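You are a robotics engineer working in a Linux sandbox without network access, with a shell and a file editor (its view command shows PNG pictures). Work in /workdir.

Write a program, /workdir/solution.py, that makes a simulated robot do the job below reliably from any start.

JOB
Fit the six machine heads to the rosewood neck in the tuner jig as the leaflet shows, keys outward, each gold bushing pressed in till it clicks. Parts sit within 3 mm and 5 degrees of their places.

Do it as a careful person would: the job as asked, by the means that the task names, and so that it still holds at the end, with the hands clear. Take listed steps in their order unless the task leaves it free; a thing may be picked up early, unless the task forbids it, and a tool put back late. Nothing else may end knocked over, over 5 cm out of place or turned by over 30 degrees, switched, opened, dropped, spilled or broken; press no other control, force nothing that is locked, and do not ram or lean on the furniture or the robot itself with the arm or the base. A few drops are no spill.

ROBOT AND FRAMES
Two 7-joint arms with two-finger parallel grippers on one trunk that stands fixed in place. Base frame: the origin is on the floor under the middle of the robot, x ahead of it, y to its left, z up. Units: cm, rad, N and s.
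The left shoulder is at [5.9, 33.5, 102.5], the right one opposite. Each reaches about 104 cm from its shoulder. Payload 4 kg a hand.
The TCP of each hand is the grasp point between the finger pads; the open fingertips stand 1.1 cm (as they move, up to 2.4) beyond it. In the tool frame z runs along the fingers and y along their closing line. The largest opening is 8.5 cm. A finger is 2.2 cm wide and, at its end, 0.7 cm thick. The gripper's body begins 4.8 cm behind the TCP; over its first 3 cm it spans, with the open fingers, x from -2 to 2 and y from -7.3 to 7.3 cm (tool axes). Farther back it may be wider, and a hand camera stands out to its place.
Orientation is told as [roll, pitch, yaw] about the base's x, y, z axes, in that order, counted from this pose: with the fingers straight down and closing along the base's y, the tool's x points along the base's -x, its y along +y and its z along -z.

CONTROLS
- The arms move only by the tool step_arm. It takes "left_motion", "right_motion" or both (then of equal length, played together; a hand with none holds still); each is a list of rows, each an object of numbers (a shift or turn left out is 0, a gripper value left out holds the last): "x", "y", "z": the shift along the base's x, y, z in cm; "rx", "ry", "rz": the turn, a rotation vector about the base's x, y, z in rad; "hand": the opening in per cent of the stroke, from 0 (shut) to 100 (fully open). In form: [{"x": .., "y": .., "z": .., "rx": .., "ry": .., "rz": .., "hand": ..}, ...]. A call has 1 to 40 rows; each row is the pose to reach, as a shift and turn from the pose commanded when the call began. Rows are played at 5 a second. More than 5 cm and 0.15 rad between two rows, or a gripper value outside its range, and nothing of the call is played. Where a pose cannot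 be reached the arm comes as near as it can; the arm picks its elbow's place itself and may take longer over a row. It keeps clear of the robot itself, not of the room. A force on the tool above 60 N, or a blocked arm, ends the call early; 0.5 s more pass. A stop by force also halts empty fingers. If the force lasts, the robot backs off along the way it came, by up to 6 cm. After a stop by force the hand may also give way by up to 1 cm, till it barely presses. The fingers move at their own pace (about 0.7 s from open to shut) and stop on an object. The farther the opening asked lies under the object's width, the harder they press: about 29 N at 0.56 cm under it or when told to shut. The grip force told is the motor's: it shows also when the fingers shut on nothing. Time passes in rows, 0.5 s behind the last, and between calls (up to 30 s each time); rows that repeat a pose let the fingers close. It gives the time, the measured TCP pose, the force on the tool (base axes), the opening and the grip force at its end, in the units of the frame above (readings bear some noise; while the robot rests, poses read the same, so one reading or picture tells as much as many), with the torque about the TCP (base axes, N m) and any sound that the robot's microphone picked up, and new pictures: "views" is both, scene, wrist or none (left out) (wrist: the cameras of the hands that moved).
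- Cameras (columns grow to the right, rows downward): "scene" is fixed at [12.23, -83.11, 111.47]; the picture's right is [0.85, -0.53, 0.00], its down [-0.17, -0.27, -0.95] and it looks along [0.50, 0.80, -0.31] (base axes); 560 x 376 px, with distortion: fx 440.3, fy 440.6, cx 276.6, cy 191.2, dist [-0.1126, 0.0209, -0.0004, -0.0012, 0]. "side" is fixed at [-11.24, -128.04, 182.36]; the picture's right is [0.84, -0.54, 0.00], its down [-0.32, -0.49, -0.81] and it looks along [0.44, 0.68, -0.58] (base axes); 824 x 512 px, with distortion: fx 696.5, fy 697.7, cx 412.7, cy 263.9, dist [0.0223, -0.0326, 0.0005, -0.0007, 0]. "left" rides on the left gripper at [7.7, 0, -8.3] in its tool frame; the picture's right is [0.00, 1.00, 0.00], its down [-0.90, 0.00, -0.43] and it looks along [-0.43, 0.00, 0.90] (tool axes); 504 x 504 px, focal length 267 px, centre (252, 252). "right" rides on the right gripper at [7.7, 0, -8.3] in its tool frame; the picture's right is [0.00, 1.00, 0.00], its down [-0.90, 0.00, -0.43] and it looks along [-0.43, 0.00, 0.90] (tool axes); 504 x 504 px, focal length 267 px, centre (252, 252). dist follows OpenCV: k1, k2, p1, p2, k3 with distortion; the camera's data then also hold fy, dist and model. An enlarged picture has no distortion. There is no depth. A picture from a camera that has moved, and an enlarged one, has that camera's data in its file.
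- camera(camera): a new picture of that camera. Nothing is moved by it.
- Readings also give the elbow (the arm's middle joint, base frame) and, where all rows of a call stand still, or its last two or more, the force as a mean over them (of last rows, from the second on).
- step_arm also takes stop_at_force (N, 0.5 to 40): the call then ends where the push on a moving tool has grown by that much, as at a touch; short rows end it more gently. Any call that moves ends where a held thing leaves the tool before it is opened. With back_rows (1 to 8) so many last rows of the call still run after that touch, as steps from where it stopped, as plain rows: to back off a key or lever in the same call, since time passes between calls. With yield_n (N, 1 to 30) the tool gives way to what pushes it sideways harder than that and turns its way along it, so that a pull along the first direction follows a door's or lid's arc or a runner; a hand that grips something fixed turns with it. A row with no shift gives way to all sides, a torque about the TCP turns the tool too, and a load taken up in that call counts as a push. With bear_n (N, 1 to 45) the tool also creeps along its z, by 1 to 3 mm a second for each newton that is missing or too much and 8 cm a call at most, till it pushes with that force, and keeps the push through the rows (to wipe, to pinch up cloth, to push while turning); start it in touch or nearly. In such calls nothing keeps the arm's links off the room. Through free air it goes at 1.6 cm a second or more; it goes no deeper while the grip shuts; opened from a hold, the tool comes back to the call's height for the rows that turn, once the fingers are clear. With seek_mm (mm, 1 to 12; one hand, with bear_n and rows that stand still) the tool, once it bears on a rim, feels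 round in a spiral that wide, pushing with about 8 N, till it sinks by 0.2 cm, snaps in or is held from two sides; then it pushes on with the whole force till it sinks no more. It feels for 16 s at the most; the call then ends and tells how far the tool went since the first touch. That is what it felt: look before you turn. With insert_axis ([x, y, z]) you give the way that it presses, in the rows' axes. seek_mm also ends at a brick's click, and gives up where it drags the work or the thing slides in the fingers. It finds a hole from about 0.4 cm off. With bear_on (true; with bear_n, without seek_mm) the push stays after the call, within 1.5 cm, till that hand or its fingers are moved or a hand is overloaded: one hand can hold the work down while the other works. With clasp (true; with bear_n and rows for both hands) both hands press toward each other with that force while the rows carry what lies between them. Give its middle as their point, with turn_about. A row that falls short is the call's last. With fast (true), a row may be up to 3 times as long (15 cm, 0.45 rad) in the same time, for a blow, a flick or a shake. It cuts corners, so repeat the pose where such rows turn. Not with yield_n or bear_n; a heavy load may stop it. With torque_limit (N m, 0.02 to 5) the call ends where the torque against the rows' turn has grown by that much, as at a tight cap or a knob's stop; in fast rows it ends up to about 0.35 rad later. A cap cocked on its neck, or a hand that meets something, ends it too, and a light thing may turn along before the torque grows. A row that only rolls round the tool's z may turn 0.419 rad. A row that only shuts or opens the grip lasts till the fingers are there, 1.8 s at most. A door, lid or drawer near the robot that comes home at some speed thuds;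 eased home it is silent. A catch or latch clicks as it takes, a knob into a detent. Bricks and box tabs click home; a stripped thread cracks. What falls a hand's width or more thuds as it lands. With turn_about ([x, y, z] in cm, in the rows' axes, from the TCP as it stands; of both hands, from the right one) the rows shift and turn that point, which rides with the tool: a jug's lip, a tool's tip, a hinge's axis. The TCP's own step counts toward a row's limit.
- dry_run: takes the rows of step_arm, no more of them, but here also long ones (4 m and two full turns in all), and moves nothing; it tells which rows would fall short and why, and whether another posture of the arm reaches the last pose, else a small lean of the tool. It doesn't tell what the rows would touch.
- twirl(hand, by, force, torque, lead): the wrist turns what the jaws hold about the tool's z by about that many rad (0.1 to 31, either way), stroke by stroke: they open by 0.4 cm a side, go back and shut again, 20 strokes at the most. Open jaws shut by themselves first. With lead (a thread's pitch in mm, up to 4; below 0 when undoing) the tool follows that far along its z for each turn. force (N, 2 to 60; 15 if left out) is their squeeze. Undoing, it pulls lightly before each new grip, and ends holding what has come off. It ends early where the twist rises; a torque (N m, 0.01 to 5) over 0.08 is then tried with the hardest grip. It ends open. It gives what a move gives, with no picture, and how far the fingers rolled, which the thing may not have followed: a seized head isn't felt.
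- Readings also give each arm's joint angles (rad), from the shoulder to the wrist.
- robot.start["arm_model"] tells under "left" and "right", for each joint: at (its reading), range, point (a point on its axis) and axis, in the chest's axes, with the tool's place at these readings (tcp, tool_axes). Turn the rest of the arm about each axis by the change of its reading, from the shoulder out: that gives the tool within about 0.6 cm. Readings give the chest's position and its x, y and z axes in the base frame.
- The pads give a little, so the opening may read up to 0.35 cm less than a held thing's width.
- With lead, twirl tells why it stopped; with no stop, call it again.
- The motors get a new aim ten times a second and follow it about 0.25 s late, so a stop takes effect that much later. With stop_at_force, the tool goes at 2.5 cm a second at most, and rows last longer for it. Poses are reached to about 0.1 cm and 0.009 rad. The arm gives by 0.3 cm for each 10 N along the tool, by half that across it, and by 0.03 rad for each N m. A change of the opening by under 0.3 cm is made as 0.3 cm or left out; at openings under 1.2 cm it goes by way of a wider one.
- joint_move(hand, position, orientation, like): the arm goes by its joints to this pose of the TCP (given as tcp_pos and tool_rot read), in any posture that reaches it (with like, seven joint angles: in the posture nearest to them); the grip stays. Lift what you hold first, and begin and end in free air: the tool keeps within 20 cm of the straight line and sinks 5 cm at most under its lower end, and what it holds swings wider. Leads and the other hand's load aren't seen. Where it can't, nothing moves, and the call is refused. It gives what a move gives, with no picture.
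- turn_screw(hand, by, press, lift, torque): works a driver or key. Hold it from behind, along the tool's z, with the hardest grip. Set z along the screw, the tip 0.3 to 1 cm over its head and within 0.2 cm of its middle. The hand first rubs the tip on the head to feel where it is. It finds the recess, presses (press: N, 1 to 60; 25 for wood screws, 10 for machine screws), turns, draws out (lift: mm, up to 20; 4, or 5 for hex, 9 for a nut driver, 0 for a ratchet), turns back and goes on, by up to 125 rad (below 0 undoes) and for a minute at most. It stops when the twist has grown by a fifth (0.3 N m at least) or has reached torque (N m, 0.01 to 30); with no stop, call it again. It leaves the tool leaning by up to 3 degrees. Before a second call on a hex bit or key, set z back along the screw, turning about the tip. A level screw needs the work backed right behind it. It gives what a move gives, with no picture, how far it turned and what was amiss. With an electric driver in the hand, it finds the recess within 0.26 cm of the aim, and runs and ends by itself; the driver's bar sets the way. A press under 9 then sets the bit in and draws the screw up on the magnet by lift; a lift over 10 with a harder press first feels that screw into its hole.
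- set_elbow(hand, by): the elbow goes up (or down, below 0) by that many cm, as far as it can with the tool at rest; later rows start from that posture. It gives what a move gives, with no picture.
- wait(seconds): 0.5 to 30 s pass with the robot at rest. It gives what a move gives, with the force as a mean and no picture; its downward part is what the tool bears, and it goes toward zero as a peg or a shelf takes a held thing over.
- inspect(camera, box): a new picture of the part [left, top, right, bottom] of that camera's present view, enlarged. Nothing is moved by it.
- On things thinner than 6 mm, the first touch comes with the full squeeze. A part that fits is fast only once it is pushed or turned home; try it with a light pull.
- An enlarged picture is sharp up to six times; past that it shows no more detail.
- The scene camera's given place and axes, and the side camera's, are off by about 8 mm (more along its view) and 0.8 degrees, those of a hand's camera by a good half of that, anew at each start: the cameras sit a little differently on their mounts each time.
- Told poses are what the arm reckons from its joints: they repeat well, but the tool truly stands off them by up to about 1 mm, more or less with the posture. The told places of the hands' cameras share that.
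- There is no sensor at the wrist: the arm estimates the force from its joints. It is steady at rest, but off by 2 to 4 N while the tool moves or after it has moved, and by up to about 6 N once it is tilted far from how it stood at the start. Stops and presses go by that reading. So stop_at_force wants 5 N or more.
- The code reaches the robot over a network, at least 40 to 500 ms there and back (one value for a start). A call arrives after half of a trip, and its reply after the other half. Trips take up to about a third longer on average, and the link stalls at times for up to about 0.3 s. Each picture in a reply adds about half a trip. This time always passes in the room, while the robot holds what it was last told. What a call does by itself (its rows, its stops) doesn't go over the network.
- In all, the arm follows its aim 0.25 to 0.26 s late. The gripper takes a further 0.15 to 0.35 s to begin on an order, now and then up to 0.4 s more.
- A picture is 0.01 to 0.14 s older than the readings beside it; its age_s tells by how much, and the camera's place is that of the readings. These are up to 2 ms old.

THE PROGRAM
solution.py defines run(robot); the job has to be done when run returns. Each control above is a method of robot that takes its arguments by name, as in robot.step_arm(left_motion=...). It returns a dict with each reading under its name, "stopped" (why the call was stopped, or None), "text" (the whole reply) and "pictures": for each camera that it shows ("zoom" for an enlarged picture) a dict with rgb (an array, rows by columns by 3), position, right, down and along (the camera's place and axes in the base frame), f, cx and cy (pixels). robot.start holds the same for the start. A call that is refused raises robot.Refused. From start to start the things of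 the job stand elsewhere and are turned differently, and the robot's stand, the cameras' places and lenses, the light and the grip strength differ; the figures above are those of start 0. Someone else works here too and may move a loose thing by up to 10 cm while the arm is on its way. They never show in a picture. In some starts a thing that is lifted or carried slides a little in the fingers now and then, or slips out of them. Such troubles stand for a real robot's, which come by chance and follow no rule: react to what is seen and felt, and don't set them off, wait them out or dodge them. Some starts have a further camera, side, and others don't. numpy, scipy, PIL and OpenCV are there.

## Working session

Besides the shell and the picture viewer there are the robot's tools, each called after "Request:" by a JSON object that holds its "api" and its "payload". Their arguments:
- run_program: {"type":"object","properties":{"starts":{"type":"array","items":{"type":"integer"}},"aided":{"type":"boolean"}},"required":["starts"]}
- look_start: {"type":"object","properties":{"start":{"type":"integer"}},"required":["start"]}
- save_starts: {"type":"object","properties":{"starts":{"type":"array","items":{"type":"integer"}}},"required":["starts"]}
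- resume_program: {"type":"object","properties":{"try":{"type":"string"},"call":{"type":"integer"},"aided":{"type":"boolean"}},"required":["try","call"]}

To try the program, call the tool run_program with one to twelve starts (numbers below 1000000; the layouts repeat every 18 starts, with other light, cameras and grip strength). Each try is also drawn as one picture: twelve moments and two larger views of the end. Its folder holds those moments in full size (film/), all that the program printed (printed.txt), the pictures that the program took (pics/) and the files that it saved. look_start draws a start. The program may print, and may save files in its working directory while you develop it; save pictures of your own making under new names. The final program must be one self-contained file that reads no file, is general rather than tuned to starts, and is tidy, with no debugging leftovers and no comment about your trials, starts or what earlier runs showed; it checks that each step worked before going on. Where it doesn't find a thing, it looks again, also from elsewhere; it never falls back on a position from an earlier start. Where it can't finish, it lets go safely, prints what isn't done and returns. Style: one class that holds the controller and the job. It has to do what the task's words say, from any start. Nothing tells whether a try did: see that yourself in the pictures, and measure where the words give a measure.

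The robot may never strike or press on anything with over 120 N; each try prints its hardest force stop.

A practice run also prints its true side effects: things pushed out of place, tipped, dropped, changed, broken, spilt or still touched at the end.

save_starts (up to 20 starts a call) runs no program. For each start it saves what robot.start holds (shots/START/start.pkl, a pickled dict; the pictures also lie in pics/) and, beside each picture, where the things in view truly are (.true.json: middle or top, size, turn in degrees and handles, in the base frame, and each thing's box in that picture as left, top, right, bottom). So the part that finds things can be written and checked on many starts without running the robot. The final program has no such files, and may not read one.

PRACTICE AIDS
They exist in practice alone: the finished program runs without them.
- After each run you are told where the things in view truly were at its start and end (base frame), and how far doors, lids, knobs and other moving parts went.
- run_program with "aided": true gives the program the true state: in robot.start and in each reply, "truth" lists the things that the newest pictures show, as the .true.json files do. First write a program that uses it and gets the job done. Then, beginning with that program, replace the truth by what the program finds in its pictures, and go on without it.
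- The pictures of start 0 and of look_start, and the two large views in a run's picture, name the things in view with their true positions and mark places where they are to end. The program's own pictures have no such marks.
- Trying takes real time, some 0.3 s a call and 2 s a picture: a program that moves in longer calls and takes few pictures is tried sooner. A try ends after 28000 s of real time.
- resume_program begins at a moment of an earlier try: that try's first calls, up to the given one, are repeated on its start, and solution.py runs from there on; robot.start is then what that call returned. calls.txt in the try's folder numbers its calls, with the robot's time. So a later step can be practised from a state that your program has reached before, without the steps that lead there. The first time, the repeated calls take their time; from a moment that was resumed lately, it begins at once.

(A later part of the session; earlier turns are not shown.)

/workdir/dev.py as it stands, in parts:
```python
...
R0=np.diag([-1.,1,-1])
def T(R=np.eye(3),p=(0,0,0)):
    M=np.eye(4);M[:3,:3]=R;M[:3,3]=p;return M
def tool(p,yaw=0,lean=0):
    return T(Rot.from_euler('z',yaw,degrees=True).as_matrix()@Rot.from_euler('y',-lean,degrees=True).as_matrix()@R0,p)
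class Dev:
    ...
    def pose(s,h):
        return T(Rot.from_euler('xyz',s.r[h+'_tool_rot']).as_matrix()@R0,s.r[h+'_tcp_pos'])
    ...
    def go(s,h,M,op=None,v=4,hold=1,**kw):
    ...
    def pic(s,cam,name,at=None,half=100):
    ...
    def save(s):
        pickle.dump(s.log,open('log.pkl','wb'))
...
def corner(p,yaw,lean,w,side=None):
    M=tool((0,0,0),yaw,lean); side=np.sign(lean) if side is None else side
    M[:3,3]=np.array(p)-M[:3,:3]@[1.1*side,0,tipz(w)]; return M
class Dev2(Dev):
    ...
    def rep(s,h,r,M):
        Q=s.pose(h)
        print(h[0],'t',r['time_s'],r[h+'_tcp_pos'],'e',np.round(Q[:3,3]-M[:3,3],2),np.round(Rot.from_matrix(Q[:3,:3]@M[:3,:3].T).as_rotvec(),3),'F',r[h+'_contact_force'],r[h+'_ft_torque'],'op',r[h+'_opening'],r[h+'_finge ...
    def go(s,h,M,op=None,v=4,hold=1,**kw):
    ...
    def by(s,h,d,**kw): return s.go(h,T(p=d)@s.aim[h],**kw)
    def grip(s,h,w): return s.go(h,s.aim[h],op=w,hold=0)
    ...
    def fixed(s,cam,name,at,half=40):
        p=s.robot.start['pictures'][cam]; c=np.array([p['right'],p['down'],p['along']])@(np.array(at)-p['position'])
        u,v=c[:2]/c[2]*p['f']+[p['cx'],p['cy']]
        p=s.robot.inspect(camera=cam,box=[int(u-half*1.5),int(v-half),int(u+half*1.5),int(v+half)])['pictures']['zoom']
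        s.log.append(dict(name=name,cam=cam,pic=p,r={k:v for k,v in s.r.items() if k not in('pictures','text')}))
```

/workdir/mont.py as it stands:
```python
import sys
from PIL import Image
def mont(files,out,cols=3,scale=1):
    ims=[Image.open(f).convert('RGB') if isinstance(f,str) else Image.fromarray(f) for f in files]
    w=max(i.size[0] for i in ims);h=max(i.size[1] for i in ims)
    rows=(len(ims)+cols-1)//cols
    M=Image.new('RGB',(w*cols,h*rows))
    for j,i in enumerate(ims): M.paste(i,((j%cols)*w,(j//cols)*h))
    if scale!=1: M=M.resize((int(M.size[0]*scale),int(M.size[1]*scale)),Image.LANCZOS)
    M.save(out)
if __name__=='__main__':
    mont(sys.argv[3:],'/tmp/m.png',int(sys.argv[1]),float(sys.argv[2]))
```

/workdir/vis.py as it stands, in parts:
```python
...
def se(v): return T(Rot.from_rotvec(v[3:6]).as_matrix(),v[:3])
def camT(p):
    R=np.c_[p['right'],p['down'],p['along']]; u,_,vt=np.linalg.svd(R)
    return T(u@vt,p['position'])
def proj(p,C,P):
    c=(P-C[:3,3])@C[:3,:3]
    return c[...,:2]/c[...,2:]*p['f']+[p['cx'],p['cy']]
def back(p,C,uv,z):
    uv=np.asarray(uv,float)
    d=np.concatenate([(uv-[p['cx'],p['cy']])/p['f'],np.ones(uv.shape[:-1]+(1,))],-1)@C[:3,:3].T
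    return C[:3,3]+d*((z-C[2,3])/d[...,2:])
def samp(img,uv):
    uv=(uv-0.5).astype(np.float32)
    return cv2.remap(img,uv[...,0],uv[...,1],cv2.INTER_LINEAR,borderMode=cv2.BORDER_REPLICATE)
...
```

View /tmp/m.png

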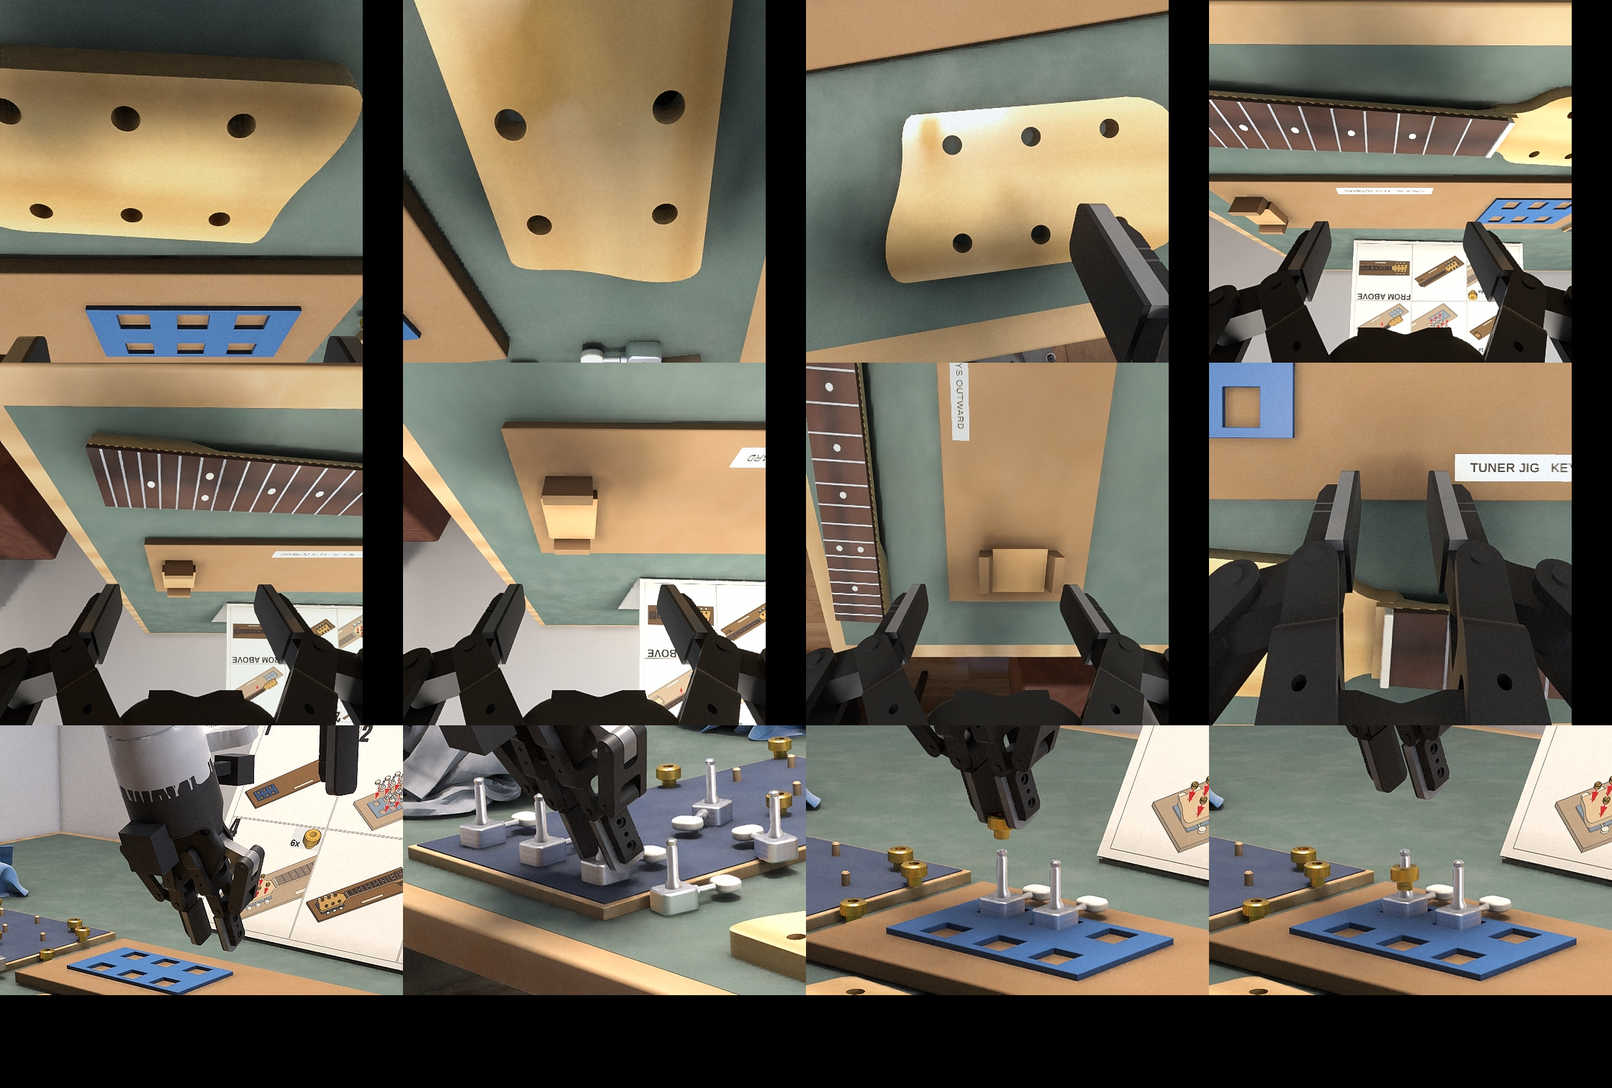

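```bash
cd /workdir; cat > /tmp/c.py <<'E'
import sys; sys.path.insert(0,'/workdir')
from vis import *
LL=pickle.load(open('/workdir/runs/004_start4/log.pkl','rb'))
x=np.load('/tmp/x4.npy');X=se(x)
N=[l for l in LL if l['name']=='neck']
obs=[]
for l in N:
    p=l['pic'];C=camT(p)@X;g=cv2.GaussianBlur(p['rgb'][...,0],(0,0),.8)
    m=(g>110).astype(np.uint8);cs,h=cv2.findContours(m,cv2.RETR_CCOMP,cv2.CHAIN_APPROX_NONE)
    for c,hh in zip(cs,h[0]):
        if hh[3]>=0 and 150<cv2.contourArea(c)<4000:
            e=cv2.fitEllipse(c);w=back(p,C,np.array(e[0])+.5,75.6)
            if w[0]<63: obs.append((l,c[:,0]+.5,np.sign(w[0]-57.8),np.round((w[1]+6.8)/4)))
def f(q):
    R=Rot.from_euler('z',q[3]).as_matrix();o=[]
    for l,c,i,j in obs:
        p=l['pic'];W=back(p,camT(p)@X,c,q[2]);o.append(np.linalg.norm(W-(q[:3]+R@[i*q[4]/2,j*q[5],0]),axis=1)-q[6])
    return np.concatenate(o)
s=least_squares(f,[57.8,-6.8,75.6,-.07,5,4,.5],loss='cauchy',f_scale=.03);print(len(obs),s.x.round(3),np.median(abs(s.fun)))
q=s.x
def ortho(l,c,yaw,z,ext,res=60,X=X):
    p=l['pic'];u=np.arange(ext[0],ext[1],1/res);v=np.arange(ext[2],ext[3],1/res)
    U,V=np.meshgrid(u,v);cs,sn=np.cos(yaw),np.sin(yaw)
    P=np.stack([c[0]+cs*U-sn*V,c[1]+sn*U+cs*V,np.full_like(U,z)],-1)
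    im=samp(p['rgb'],proj(p,camT(p)@X,P))
    for k in range(int(ext[0]),int(ext[1])): im[:(14 if k%5==0 else 5),int((k-ext[0])*res)]=(255,0,0)
    for k in range(int(ext[2]),int(ext[3])): im[int((k-ext[2])*res),:(14 if k%5==0 else 5)]=(255,0,0)
    return im
a=ortho(N[3],q[:2],q[3]+np.pi/2,q[2],(-15,10,-5,5),24)
s0=pickle.load(open('/workdir/shots/4/start.pkl','rb'))
b=ortho({'pic':s0['pictures']['right']},(56.2,-25.3),q[3]+np.pi/2,76.5,(-30,30,-5,5),20,np.eye(4))
c=ortho(LL[11],(73,-45),np.pi/2,76.7,(-10,10,-6,6),20,np.eye(4))
M=np.zeros((820,1200,3),np.uint8);M[:240,:600]=a;M[240:440]=b;M[:240,610:1010]=c
M[440:815,:560]=LL[17]['pic']['rgb'];M[440:815,560:1120]=LL[39]['pic']['rgb']
mont([M],'/tmp/m.png',1)
print(LL[17]['pic']['f'],LL[17]['r']['left_tcp_pos'],proj(LL[17]['pic'],camT(LL[17]['pic']),np.array(LL[17]['r']['left_tcp_pos'])+np.array([[0,0,0],[0,0,10],[10,0,0],[0,10,0]])))
E
python3 /tmp/c.py
```

```text
38 [ 5.8209e+01 -6.5010e+00  7.5608e+01 -2.2000e-02  5.1050e+00  3.6530e+00
  1.3110e+00] 0.39673725186965403
1560.7 [65.98, -15.98, 84.05] [[300.17774571 282.36236217]
 [301.62171235 117.22675142]
 [392.78909673 253.24945644]
 [175.60075762 258.39119359]]
```

View /tmp/m.png

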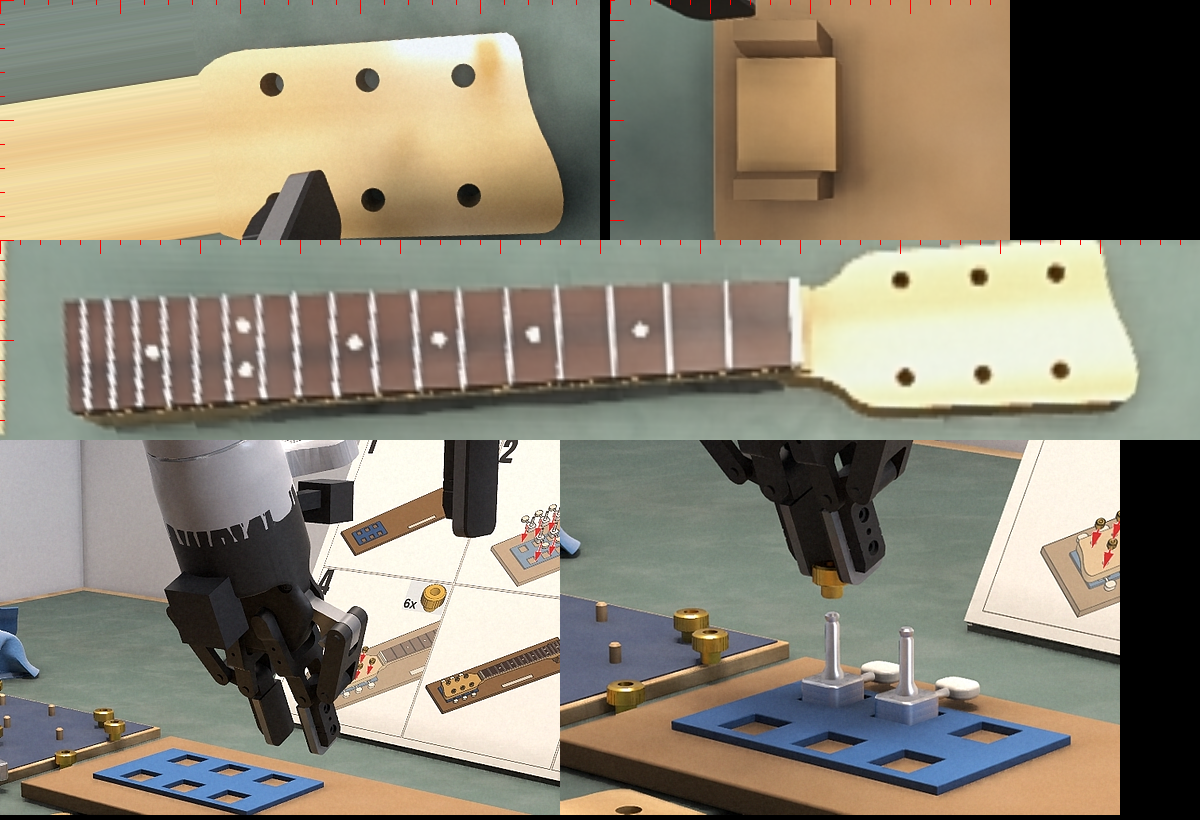

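```bash
cd /workdir; cat > solution.py <<'E'
import sys; sys.path.insert(0,'/workdir')
from dev import *
def run(robot):
    d=Dev2(robot); L='left'; R='right'
    def rz(a): return Rot.from_euler('z',a,degrees=True).as_matrix()
    d.go(R,tool([45,-45,100]))
    d.go(L,tool([60,10,97],140,0),op=2); d.fixed('scene','prof',[60,10,107],70)
    d.go(L,tool([60,10,97],50,0)); d.fixed('scene','prof',[60,10,107],70)
    heads=[((57.5,14.5,74.9),-90,1,1),((57.5,20.6,74.9),-86,1,0),((57.5,26.6,74.9),-86,1,-1),((58.3,9.5,74.),-99,-1,1),((66.6,19,74.9),113,-1,0),((65.5,12,74.9),-11,1,9)]
    heads[-1]=((65.5,12,74.9),-11,-1,-1)
    for c,yaw,i,j in heads:
        key=yaw+90; P=np.array(c)-rz(key)@[1.5,0,0]+[.1,.05,.1]
        ty=(180+key-(0 if i>0 else 180)); ty=(ty+25)%360-25
        if ty>320 or ty<0: ty-=180; lean=22
        else: lean=-22
        if ty<0: ty+=360
        G=corner(P+rz(ty)@[-.5*np.sign(lean),0,.6],ty,lean,2)
        d.go(L,T(p=(0,0,7))@G,op=2.9); d.go(L,G,v=1.5,stop_at_force=8); d.grip(L,0); d.by(L,(0,0,7),v=2)
        Q=np.array([73.03+2.5*i,-3.15+4*j,75.55]); ty=180 if lean<0 else 0
        G=corner(Q+[-.5,0,.6],ty,lean,2)
        d.go(L,T(p=(0,0,6))@G); d.go(L,T(p=(0,0,.9))@G)
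        d.by(L,(0,0,-1.3),v=.15,stop_at_force=6); print('z',d.pose(L)[2,3]-G[2,3])
        d.grip(L,2.8); d.by(L,(0,0,7),v=2)
    d.go(L,tool([69.6,0,88],180,-25),op=8.5); d.pic(L,'posts',[73,-3.15,78],130)
    # neck
    P=np.array([56.2,-25.6,74.4]); G=corner(P+[0,-.8,0],-94,15,4.9)
    d.go(R,T(p=(0,0,8))@G,op=7); d.go(R,G,v=1.5,stop_at_force=8); d.grip(R,0); d.pic(R,'nk')
    d.by(R,(0,0,7),v=1); d.fixed('scene','nside',[56,-25,80],110)
    G=corner(np.array([73,-22.0-.8,77.1]),-90,15,4.9)
    d.go(R,T(p=(0,0,4.3))@G,v=2); d.pic(L,'holes',[73,-3.15,80],130); d.fixed('scene','nside',[73,-25,80],110)
    d.save()
E
```

```text
(no output)
```

Request:
{"api": "run_program", "payload": {"starts": [4]}}

```text
start 4: the program ran to its end; ended at 164 s after 70 calls; force stops 0; side effects: tn neck is still touched; picture: runs/005_start4/film.png
truly, at the start (base frame, cm): tuner jig middle [73.0, -21.5, 76.0], turned -90.0 degrees; rosewood neck middle [56.2, -25.3, 75.3], turned -94.0 degrees; machine head middle [57.5, 26.6, 76.9], turned -86.0 degrees; machine head middle [57.5, 20.6, 76.9], turned -86.0 degrees; machine head middle [57.5, 14.5, 76.9], turned -90.0 degrees; machine head middle [65.5, 12.0, 76.9], turned -11.0 degrees; machine head middle [66.6, 19.0, 76.9], turned 113.0 degrees; machine head middle [58.3, 9.5, 76.0], turned -99.0 degrees; gold bushing middle [71.8, 17.6, 75.6], turned 69.0 degrees; gold bushing middle [78.8, 11.2, 75.6], turned 3.0 degrees; gold bushing middle [72.4, 10.2, 74.7], turned 159.0 degrees; gold bushing middle [82.5, 29.3, 75.6], turned 49.0 degrees; gold bushing middle [72.1, 28.9, 75.6], turned -2.0 degrees; gold bushing middle [81.0, 14.5, 75.6], turned -180.0 degrees; grey t-shirt middle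 [66.5, 45.6, 78.1], its own corners (two of the hem, then the upper outer ends) [[52.9, 50.0, 74.2], [66.5, 47.4, 74.1], [57.9, 37.9, 74.3], [59.5, 53.5, 74.1]], the middle of its top edge [80.4, 44.7, 74.9], 13% lying open; tuner board middle [68.5, 20.5, 74.9], turned -90.0 degrees
truly, at the end (base frame, cm): tuner jig middle [73.0, -21.4, 76.0], turned -90.0 degrees; rosewood neck middle [72.9, -21.6, 82.3], turned -90.0 degrees; machine head middle [77.0, -7.1, 77.4], turned -90.0 degrees; machine head middle [76.9, -3.2, 77.4], turned -90.0 degrees; machine head middle [76.9, 0.9, 77.4], turned -90.0 degrees; machine head middle [69.1, -7.1, 77.4], turned 90.0 degrees; machine head middle [69.0, -3.1, 77.4], turned 90.0 degrees; machine head middle [69.0, 0.7, 77.4], turned 93.0 degrees; gold bushing middle [71.8, 17.6, 75.6], turned 69.0 degrees; gold bushing middle [78.8, 11.2, 75.6], turned 3.0 degrees; gold bushing middle [72.4, 10.2, 74.7], turned 159.0 degrees; gold bushing middle [82.5, 29.3, 75.6], turned 49.0 degrees; gold bushing middle [72.1, 28.9, 75.6], turned -2.0 degrees; gold bushing middle [81.0, 14.5, 75.6], turned 180.0 degrees; tuner board middle [68.5, 20.5, 74.9], turned -90.0 degrees; machine head leaflet middle [101.7, -13.7, 87.3], turned -93.0 degrees
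.22, -3.19, 78.78] e [ 0.    0.01 -0.01] [0. 0. 0.] F [-1.2, -0.7, 2.9] [-0.02, -0.01, 0.23] op 2.77 0.1 
l t 121.6 [70.19, -3.2, 85.8] e [-0.03  0.    0.01] [0. 0. 0.] F [0.0, -0.1, 1.1] [-0.08, 0.14, 0.09] op 2.77 0.0 
l t 125.5 [65.4, 10.99, 85.28] e [0.01 0.02 0.  ] [-0.002 -0.001  0.005] F [-2.5, -1.1, -0.5] [0.09, -0.22, 0.32] op 2.77 0.1 
l t 129.3 [65.36, 10.91, 78.27] e [-0.03 -0.06 -0.01] [-0.002  0.     0.004] F [-2.3, -0.8, 0.3] [0.04, -0.21, 0.28] op 2.77 0.0 
l t 130.8 [65.37, 10.9, 78.31] e [-0.02 -0.07  0.03] [-0.002  0.    -0.006] F [-1.4, -1.7, 0.8] [0.2, -0.11, 0.21] op 2.0 36.1 
l t 132.7 [65.38, 10.91, 85.28] e [-0.01 -0.06  0.  ] [-0.002 -0.001 -0.005] F [-0.1, -0.2, -0.9] [0.06, 0.0, 0.13] op 2.0 36.1 
l t 136.5 [70.14, -7.23, 84.79] e [ 0.   -0.08 -0.04] [-0.005 -0.002  0.002] F [-1.9, 1.5, -0.7] [-0.22, -0.16, 0.1] op 2.0 36.2 
l t 138.0 [70.1, -7.13, 79.74] e [-0.04  0.02  0.01] [-0.005 -0.002 -0.   ] F [-0.9, 0.0, 0.0] [-0.08, -0.01, 0.07] op 2.0 35.8 
l t 140.8 [70.13, -7.2, 78.85] e [-0.01 -0.05  0.42] [-0.003 -0.002  0.   ] F [-0.5, 0.8, 2.5] [-0.21, 0.08, 0.15] op 2.0 35.3 stopped in row 10 (left hand): the force on the tool changed by as much as was asked; the commanded pose now lies on the row's line, as far along as the tool got stopped in row 10 (left hand): the force on the tool changed by as much as was asked; the commanded pose now lies on the row's line, as far along as the tool got
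z 0.023565627682557988
l t 142.3 [70.13, -7.2, 78.85] e [0. 0. 0.] [-0.     0.002 -0.   ] F [-0.4, 0.8, 2.0] [-0.2, 0.1, 0.16] op 2.77 0.0 
l t 144.1 [70.08, -7.22, 85.84] e [-0.05 -0.02 -0.01] [-0.002 -0.    -0.001] F [-0.6, 0.7, 0.2] [-0.19, -0.02, 0.1] op 2.77 0.0 
l t 145.6 [69.59, 0.03, 88.06] e [-0.01  0.03  0.06] [-0.    -0.002 -0.002] F [0.7, -0.3, 1.2] [0.02, 0.18, 0.21] op 8.51 0.1 
r t 149.8 [56.15, -26.81, 84.71] e [-0.01  0.1  -0.02] [-0.004 -0.002  0.006] F [0.8, -1.9, -0.4] [0.29, 0.09, -0.13] op 7.03 0.0 
r t 154.0 [56.13, -26.97, 76.69] e [-0.03 -0.06 -0.04] [-0.003 -0.002 -0.003] F [1.9, -1.7, -0.4] [0.35, 0.34, -0.22] op 7.03 0.0 
r t 156.1 [56.17, -26.93, 76.74] e [ 0.01 -0.02  0.01] [-0.003 -0.002 -0.003] F [0.1, -3.2, -0.7] [0.38, 0.08, -0.15] op 4.66 35.4 
r t 159.3 [56.21, -26.9, 83.72] e [ 0.05  0.01 -0.01] [-0.003 -0.002 -0.003] F [1.2, -2.2, -8.2] [0.32, 0.29, -0.02] op 4.66 35.6 
r t 162.7 [73.03, -23.33, 83.66] e [ 0.03 -0.02 -0.07] [-0.003  0.002 -0.003] F [-0.6, -2.3, -4.1] [0.31, -0.08, -0.01] op 4.66 35.1
```

```bash
cd /workdir/runs/005_start4; grep '^z' printed.txt; tail -3 calls.txt; python3 - <<'E'
import pickle,sys,cv2
sys.path.insert(0,'/workdir')
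from vis import *
from dev import *
L=pickle.load(open('log.pkl','rb'))
ims=[]
for l,ax in zip(L[:2],(0,1)):
    p=l['pic'];r=l['r'];M=T(Rot.from_euler('xyz',r['left_tool_rot']).as_matrix()@R0,r['left_tcp_pos'])
    U,V=np.meshgrid(np.arange(-14,14,1/18),np.arange(-24,4,1/18));P=np.zeros(U.shape+(3,));P[...,ax]=U;P[...,2]=V
    im=samp(p['rgb'],proj(p,camT(p),P@M[:3,:3].T+M[:3,3]))
    for k in range(0,28,2): im[k*18,::6]=(255,0,0) if k!=24 else(0,0,255);im[::6,k*18]=(255,0,0) if k!=14 else(0,0,255)
    ims.append(im)
mont(ims+[L[i]['pic']['rgb'] for i in (2,5,4,6)],'/tmp/m.png',3,.9)
E
```

```text
z 0.003565627682561967
z 0.09356562768256538
z 0.04356562768256822
z 0.5635656276825642
z -0.036434372317430075
z 0.023565627682557988
68 162.7 s step_arm
69 163.1 s inspect
70 163.6 s inspect
```

View /tmp/m.png

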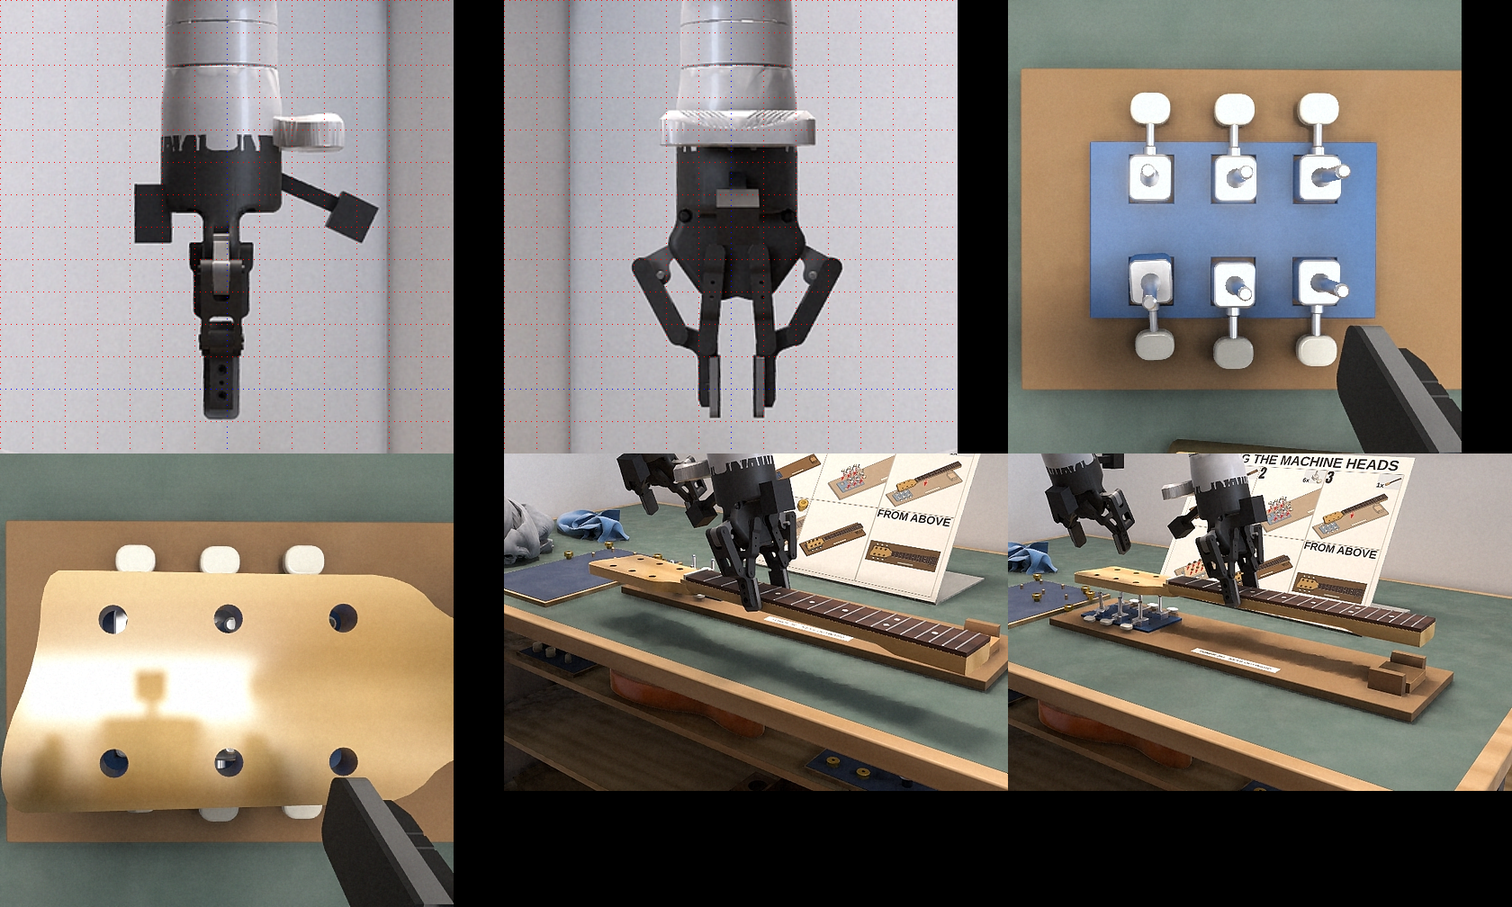

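```bash
cd /workdir; cat > solution.py <<'E'
import sys; sys.path.insert(0,'/workdir')
from dev import *
def run(robot):
    r=robot.wait(seconds=.5)
    robot.start={**robot.start,**r}
    d=Dev2(robot); L='left'; R='right'
    def show(cam='scene'):
        t=robot.camera(camera=cam)['truth']
        t=t if isinstance(t,list) else t['things']
        for a in t:
            if a['name'] in('rosewood neck','tuner jig') or (a['centre'][1]<3 and a['name'][0] in 'mg'): print('  ',a['name'],a['centre'],a.get('yaw'),a.get('tilt'),a.get('foot_top_z'))
    show()
    d.by(R,(0.05,-0.15,0))
    d.pic(L,'holes',[73,-3.15,80],130)
    d.by(R,(0,0,-4.8),v=.3,stop_at_force=10); show(); d.pic(L,'holes',[73,-3.15,80],130)
    d.save()
E
```

```text
(no output)
```

Request:
{"api": "resume_program", "payload": {"try": "005_start4", "call": 70, "aided": true}}

```text
start 4: the program ran to its end; ended at 172 s after 7 calls; force stops 0; side effects: tn neck is still touched; picture: runs/006_start4/film.png
truly, at the start (base frame, cm): tuner jig middle [73.0, -21.5, 76.0], turned -90.0 degrees; rosewood neck middle [56.2, -25.3, 75.3], turned -94.0 degrees; machine head middle [57.5, 26.6, 76.9], turned -86.0 degrees; machine head middle [57.5, 20.6, 76.9], turned -86.0 degrees; machine head middle [57.5, 14.5, 76.9], turned -90.0 degrees; machine head middle [65.5, 12.0, 76.9], turned -11.0 degrees; machine head middle [66.6, 19.0, 76.9], turned 113.0 degrees; machine head middle [58.3, 9.5, 76.0], turned -99.0 degrees; gold bushing middle [71.8, 17.6, 75.6], turned 69.0 degrees; gold bushing middle [78.8, 11.2, 75.6], turned 3.0 degrees; gold bushing middle [72.4, 10.2, 74.7], turned 159.0 degrees; gold bushing middle [82.5, 29.3, 75.6], turned 49.0 degrees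; gold bushing middle [72.1, 28.9, 75.6], turned -2.0 degrees; gold bushing middle [81.0, 14.5, 75.6], turned -180.0 degrees; grey t-shirt middle [66.5, 45.6, 78.1], its own corners (two of the hem, then the upper outer ends) [[52.9, 50.0, 74.2], [66.5, 47.4, 74.1], [57.9, 37.9, 74.3], [59.5, 53.5, 74.1]], the middle of its top edge [80.4, 44.7, 74.9], 13% lying open; tuner board middle [68.5, 20.5, 74.9], turned -90.0 degrees
truly, at the end (base frame, cm): tuner jig middle [73.0, -21.4, 76.0], turned -90.0 degrees; rosewood neck middle [73.0, -21.7, 79.8], turned -90.0 degrees; machine head middle [77.0, -7.1, 77.4], turned -90.0 degrees; machine head middle [76.9, -3.2, 77.4], turned -90.0 degrees; machine head middle [76.9, 0.9, 77.4], turned -90.0 degrees; machine head middle [69.1, -7.1, 77.4], turned 90.0 degrees; machine head middle [69.0, -3.1, 77.4], turned 90.0 degrees; machine head middle [69.0, 0.7, 77.4], turned 93.0 degrees; gold bushing middle [71.8, 17.6, 75.6], turned 69.0 degrees; gold bushing middle [78.8, 11.2, 75.6], turned 3.0 degrees; gold bushing middle [72.4, 10.2, 74.7], turned 159.0 degrees; gold bushing middle [82.5, 29.3, 75.6], turned 49.0 degrees; gold bushing middle [72.1, 28.9, 75.6], turned -2.0 degrees; gold bushing middle [81.0, 14.5, 75.6], turned 180.0 degrees; tuner board middle [68.5, 20.5, 74.9], turned -90.0 degrees; machine head leaflet middle [101.7, -13.7, 87.3], turned -93.0 degrees
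   tuner jig [73.0, -21.4, 76.0] -90.0 0 [74.0, 77.9]
   rosewood neck [72.9, -21.6, 82.3] -89.0 0 [80.9, 83.6]
   machine head [77.0, -7.1, 77.4] -90.0 0 [75.4, 79.5]
   machine head [76.9, -3.2, 77.4] -90.0 0 [75.4, 79.5]
   machine head [76.9, 0.9, 77.4] -90.0 0 [75.4, 79.5]
   machine head [69.1, -7.1, 77.4] 90.0 0 [75.4, 79.5]
   machine head [69.0, -3.1, 77.4] 90.0 0 [75.4, 79.5]
   machine head [69.0, 0.7, 77.4] 93.0 10 [74.9, 79.9]
   machine head leaflet [101.7, -13.7, 87.3] -93.0 0 [74.0, 100.5]
r t 166.9 [73.03, -23.42, 83.68] e [ 0.01  0.03 -0.03] [-0.     0.     0.002] F [-1.0, -2.5, -5.7] [0.27, -0.15, 0.0] op 4.66 35.4 
r t 170.6 [73.06, -23.46, 81.05] e [ 0.04 -0.01  2.14] [ 0.002 -0.    -0.002] F [2.2, -3.1, 0.5] [0.51, 0.24, -0.24] op 4.66 35.5 stopped in row 12 (right hand): the force on the tool changed by as much as was asked; the commanded pose now lies on the row's line, as far along as the tool got stopped in row 12 (right hand): the force on the tool changed by as much as was asked; the commanded pose now lies on the row's line, as far along as the tool got
   tuner jig [73.0, -21.4, 76.0] -90.0 0 [74.0, 77.9]
   rosewood neck [73.0, -21.7, 79.8] -90.0 4 [76.7, 83.0]
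   machine head [77.0, -7.1, 77.4] -90.0 0 [75.4, 79.5]
   machine head [76.9, -3.2, 77.4] -90.0 0 [75.4, 79.5]
   machine head [76.9, 0.9, 77.4] -90.0 0 [75.4, 79.5]
   machine head [69.1, -7.1, 77.4] 90.0 0 [75.4, 79.5]
   machine head [69.0, -3.1, 77.4] 90.0 0 [75.4, 79.5]
   machine head [69.0, 0.7, 77.4] 93.0 10 [74.9, 79.9]
   machine head leaflet [101.7, -13.7, 87.3] -93.0 0 [74.0, 100.5]
```

```bash
cd /workdir; sed -i "s/r\['stopped'\] or '',\*\[l for l in/'STOP' if r['stopped'] else '',*[l for l in/; s/not l.startswith(('left_','right_','chest','time','truth'))/not l.startswith(('left_','right_','chest','time','truth','stopped in'))/" dev.py
cat > solution.py <<'E'
import sys; sys.path.insert(0,'/workdir')
from dev import *
def run(robot):
    d=Dev2(robot); L='left'; R='right'
    def rz(a): return Rot.from_euler('z',a,degrees=True).as_matrix()
    def show(cam='scene'):
        t=robot.camera(camera=cam)['truth']
        t=t if isinstance(t,list) else t['things']
        print([(a['name'][:6],a['centre'],a.get('yaw'),a.get('tilt')) for a in t if a['name'] in('rosewood neck','tuner jig') or (a['centre'][1]<3 and a['name'] in('machine head','gold bushing'))])
    d.go(R,tool([45,-45,100]))
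    heads=[((57.5,14.5,74.9),-90,1,1),((57.5,20.6,74.9),-86,1,0),((57.5,26.6,74.9),-86,1,-1),((58.3,9.5,74.),-99,-1,1),((66.6,19,74.9),113,-1,0),((65.5,12,74.9),-11,-1,-1)]
    for c,yaw,i,j in heads:
        key=yaw+90; P=np.array(c)-rz(key)@[1.5,0,0]+[.1,.05,.1]
        ty=(180+key-(0 if i>0 else 180)); ty=(ty+25)%360-25
        if ty>320 or ty<0: ty-=180; lean=22
        else: lean=-22
        if ty<0: ty+=360
        G=corner(P+rz(ty)@[-.5*np.sign(lean),0,.6],ty,lean,2)
        d.go(L,T(p=(0,0,7))@G,op=2.9); d.go(L,G,v=1.5,stop_at_force=8); d.grip(L,0); d.by(L,(0,0,7),v=2)
        Q=np.array([73.03+2.5*i,-3.15+4*j,75.55]); ty=180 if lean<0 else 0
        G=corner(Q+[-.5,0,.6],ty,lean,2)
        d.go(L,T(p=(0,0,6))@G); d.go(L,T(p=(0,0,.9))@G)
        d.by(L,(0,0,-1.3),v=.15,stop_at_force=6); print('z',d.pose(L)[2,3]-G[2,3])
        if d.pose(L)[2,3]-G[2,3]>.25:
            d.go(L,d.aim[L],hold=2,bear_n=8,seek_mm=3,insert_axis=[0,0,-1]); print('z',d.pose(L)[2,3]-G[2,3])
        d.grip(L,2.8); d.by(L,(0,0,7),v=2)
    d.go(L,tool([69.6,0,88],180,-25),op=8.5); show()
    P=np.array([56.2,-25.6,74.4]); G=corner(P+[0,-.8,0],-94,15,4.9)
    d.go(R,T(p=(0,0,8))@G,op=7); d.go(R,G,v=1.5,stop_at_force=8); d.grip(R,0)
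    d.by(R,(0,0,7),v=1)
    G=corner(np.array([73.05,-22.15-.8,77.1]),-90.2,15,4.9)
    d.go(R,T(p=(0,0,4.3))@G,v=2); show()
    d.by(R,(0,0,-4.8),v=.3,stop_at_force=10); show()
    d.grip(R,7); d.by(R,(0,0,8)); d.go(R,tool([45,-45,100])); show(); d.pic(L,'holes',[73,-3.15,78],130)
    for P,i,j in[((72.2,28.95,75.0),1,1),((71.9,17.65,75.0),-1,-1),((72.5,10.25,74.1),1,0)]:
        P=np.array(P); G=corner(P+[-.35,0,.7],180,-22,1.6)
        d.go(L,T(p=(0,0,8))@G,op=2.6); d.go(L,G,v=1.5,stop_at_force=8); d.grip(L,0); d.by(L,(0,0,8),v=2)
        Q=np.array([73.03+2.5*i,-3.15+4*j,79.65]); G=corner(Q+[-.35,0,.7],180,-22,1.6)
        d.go(L,T(p=(0,0,3))@G); d.go(L,T(p=(-2,0,.6))@G); d.pic(L,'hover',Q,70); d.go(L,T(p=(0,0,.5))@G)
        d.by(L,(0,0,-2.8),v=.15,stop_at_force=6); print('z',d.pose(L)[2,3]-G[2,3]); show()
        for k in range(5):
            d.by(L,(0,0,-.2),v=.1); print('z',d.pose(L)[2,3]-G[2,3])
            if 'click' in d.r['text'] or d.r['left_contact_force'][2]>30: break
        d.grip(L,2.4); d.by(L,(0,0,4),v=2); d.pic(L,'placed',Q,70); d.fixed('scene','hside',Q,32); show()
    d.save()
E
```

```text
(no output)
```

Request:
{"api": "run_program", "payload": {"starts": [4], "aided": true}}

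```text
start 4: the program ran to its end; ended at 302 s after 132 calls; force stops 0; side effects: none; picture: runs/007_start4/film.png
truly, at the start (base frame, cm): tuner jig middle [73.0, -21.5, 76.0], turned -90.0 degrees; rosewood neck middle [56.2, -25.3, 75.3], turned -94.0 degrees; machine head middle [57.5, 26.6, 76.9], turned -86.0 degrees; machine head middle [57.5, 20.6, 76.9], turned -86.0 degrees; machine head middle [57.5, 14.5, 76.9], turned -90.0 degrees; machine head middle [65.5, 12.0, 76.9], turned -11.0 degrees; machine head middle [66.6, 19.0, 76.9], turned 113.0 degrees; machine head middle [58.3, 9.5, 76.0], turned -99.0 degrees; gold bushing middle [71.8, 17.6, 75.6], turned 69.0 degrees; gold bushing middle [78.8, 11.2, 75.6], turned 3.0 degrees; gold bushing middle [72.4, 10.2, 74.7], turned 159.0 degrees; gold bushing middle [82.5, 29.3, 75.6], turned 49.0 degrees; gold bushing middle [72.1, 28.9, 75.6], turned -2.0 degrees; gold bushing middle [81.0, 14.5, 75.6], turned -180.0 degrees; grey t-shirt middle [66.5, 45.6, 78.1], its own corners (two of the hem, then the upper outer ends) [[52.9, 50.0, 74.2], [66.5, 47.4, 74.1], [57.9, 37.9, 74.3], [59.5, 53.5, 74.1]], the middle of its top edge [80.4, 44.7, 74.9], 13% lying open; tuner board middle [68.5, 20.5, 74.9], turned -90.0 degrees
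truly, at the end (base frame, cm): tuner jig middle [73.2, -21.3, 76.0], turned -90.0 degrees; rosewood neck middle [73.2, -22.2, 78.0], turned -90.0 degrees; machine head middle [77.1, -7.0, 77.4], turned -90.0 degrees; machine head middle [77.1, -3.1, 77.4], turned -90.0 degrees; machine head middle [77.1, 1.0, 77.4], turned -90.0 degrees; machine head middle [69.1, -7.1, 77.4], turned 90.0 degrees; machine head middle [69.2, -3.1, 77.4], turned 90.0 degrees; machine head middle [69.2, 0.9, 77.4], turned 90.0 degrees; gold bushing middle [70.6, -7.1, 78.3], turned 68.0 degrees; gold bushing middle [78.8, 11.3, 75.6], turned 4.0 degrees; gold bushing middle [75.6, -4.1, 78.8], turned 158.0 degrees; gold bushing middle [82.5, 29.4, 75.6], turned 49.0 degrees; gold bushing middle [75.1, -0.8, 78.8], turned -13.0 degrees; gold bushing middle [81.0, 14.6, 75.6], turned -180.0 degrees; tuner board middle [68.5, 20.6, 74.9], turned -90.0 degrees; machine head leaflet middle [101.7, -13.7, 87.3], turned -93.0 degrees
p 1.48 35.2 
l t 282.2 [75.26, -3.2, 86.06] e [-0.02 -0.05  0.02] [-0.    -0.007 -0.001] F [-1.0, 0.5, 0.9] [-0.18, 0.1, 0.16] op 1.48 35.9 
l t 283.4 [73.31, -3.21, 83.57] e [ 0.03 -0.06 -0.07] [-0.002 -0.005 -0.001] F [-1.1, 1.1, 1.7] [-0.22, 0.02, 0.19] op 1.48 36.2 
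l t 285.4 [75.28, -3.19, 83.5] e [ 0.   -0.04 -0.04] [-0.006 -0.    -0.001] F [-0.5, 0.0, 0.1] [-0.04, -0.07, 0.2] op 1.48 35.7 
l t 287.8 [75.33, -3.18, 83.1] e [ 0.05 -0.03  2.36] [-0.006 -0.    -0.001] F [-1.9, -1.0, 0.6] [0.13, -0.18, 0.29] op 1.48 35.6 STOP
z 0.06022577120323547
[('tuner ', [73.2, -21.3, 76.0], -90.0, 0), ('rosewo', [73.2, -22.2, 78.0], -90.0, 0), ('machin', [77.1, -7.0, 77.4], -90.0, 0), ('machin', [77.1, -3.0, 77.4], -90.0, 0), ('machin', [77.1, 1.0, 77.4], -90.0, 0), ('machin', [69.1, -7.1, 77.4], 90.0, 0), ('machin', [69.2, -3.1, 77.4], 90.0, 0), ('machin', [69.1, 0.9, 77.4], 90.0, 0), ('gold b', [70.6, -7.1, 78.3], 68.0, 0), ('gold b', [75.5, -3.2, 80.2], 157.0, 3), ('gold b', [75.1, -0.8, 78.8], -13.0, 90)]
l t 289.9 [75.35, -3.2, 83.1] e [ 0.02 -0.02  0.2 ] [ 0.001 -0.002  0.   ] F [-2.3, -0.7, 2.8] [0.14, -0.18, 0.29] op 1.48 35.8 
z 0.06022577120323547
l t 291.6 [75.37, -3.21, 83.09] e [ 0.04 -0.03  0.39] [ 0.001 -0.004  0.   ] F [-2.6, -1.0, 5.0] [0.21, -0.13, 0.31] op 1.48 35.8 
z 0.05022577120324456
l t 293.2 [75.38, -3.2, 83.09] e [ 0.05 -0.02  0.59] [-0.001 -0.005 -0.   ] F [-2.3, -1.4, 6.6] [0.18, -0.15, 0.31] op 1.48 35.7 
z 0.05022577120324456
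l t 294.9 [75.39, -3.22, 83.09] e [ 0.06 -0.04  0.79] [-0.001 -0.007 -0.   ] F [-3.3, -0.8, 8.8] [0.22, -0.12, 0.31] op 1.48 35.9 
z 0.05022577120324456
l t 296.5 [75.41, -3.26, 83.08] e [ 0.08 -0.08  0.98] [-0.001 -0.008 -0.   ] F [-3.0, -0.4, 10.1] [0.22, -0.17, 0.31] op 1.48 35.8 
z 0.04022577120323945
l t 298.4 [75.44, -3.33, 83.06] e [ 0.11 -0.15  0.96] [ 0.001 -0.007  0.   ] F [-1.3, -0.4, 1.1] [0.03, -0.05, 0.27] op 2.41 0.0 
l t 300.0 [75.23, -3.19, 86.06] e [-0.1  -0.01 -0.04] [ 0.007 -0.002  0.001] F [-0.6, 0.8, -0.2] [-0.21, -0.1, 0.17] op 2.41 0.0 
[('tuner ', [73.2, -21.3, 76.0], -90.0, 0), ('rosewo', [73.2, -22.2, 78.0], -90.0, 0), ('machin', [77.1, -7.0, 77.4], -90.0, 0), ('machin', [77.1, -3.1, 77.4], -90.0, 0), ('machin', [77.1, 1.0, 77.4], -90.0, 0), ('machin', [69.1, -7.1, 77.4], 90.0, 0), ('machin', [69.2, -3.1, 77.4], 90.0, 0), ('machin', [69.2, 0.9, 77.4], 90.0, 0), ('gold b', [70.6, -7.1, 78.3], 68.0, 0), ('gold b', [75.6, -4.1, 78.8], 158.0, 90), ('gold b', [75.1, -0.8, 78.8], -13.0, 90)]
```

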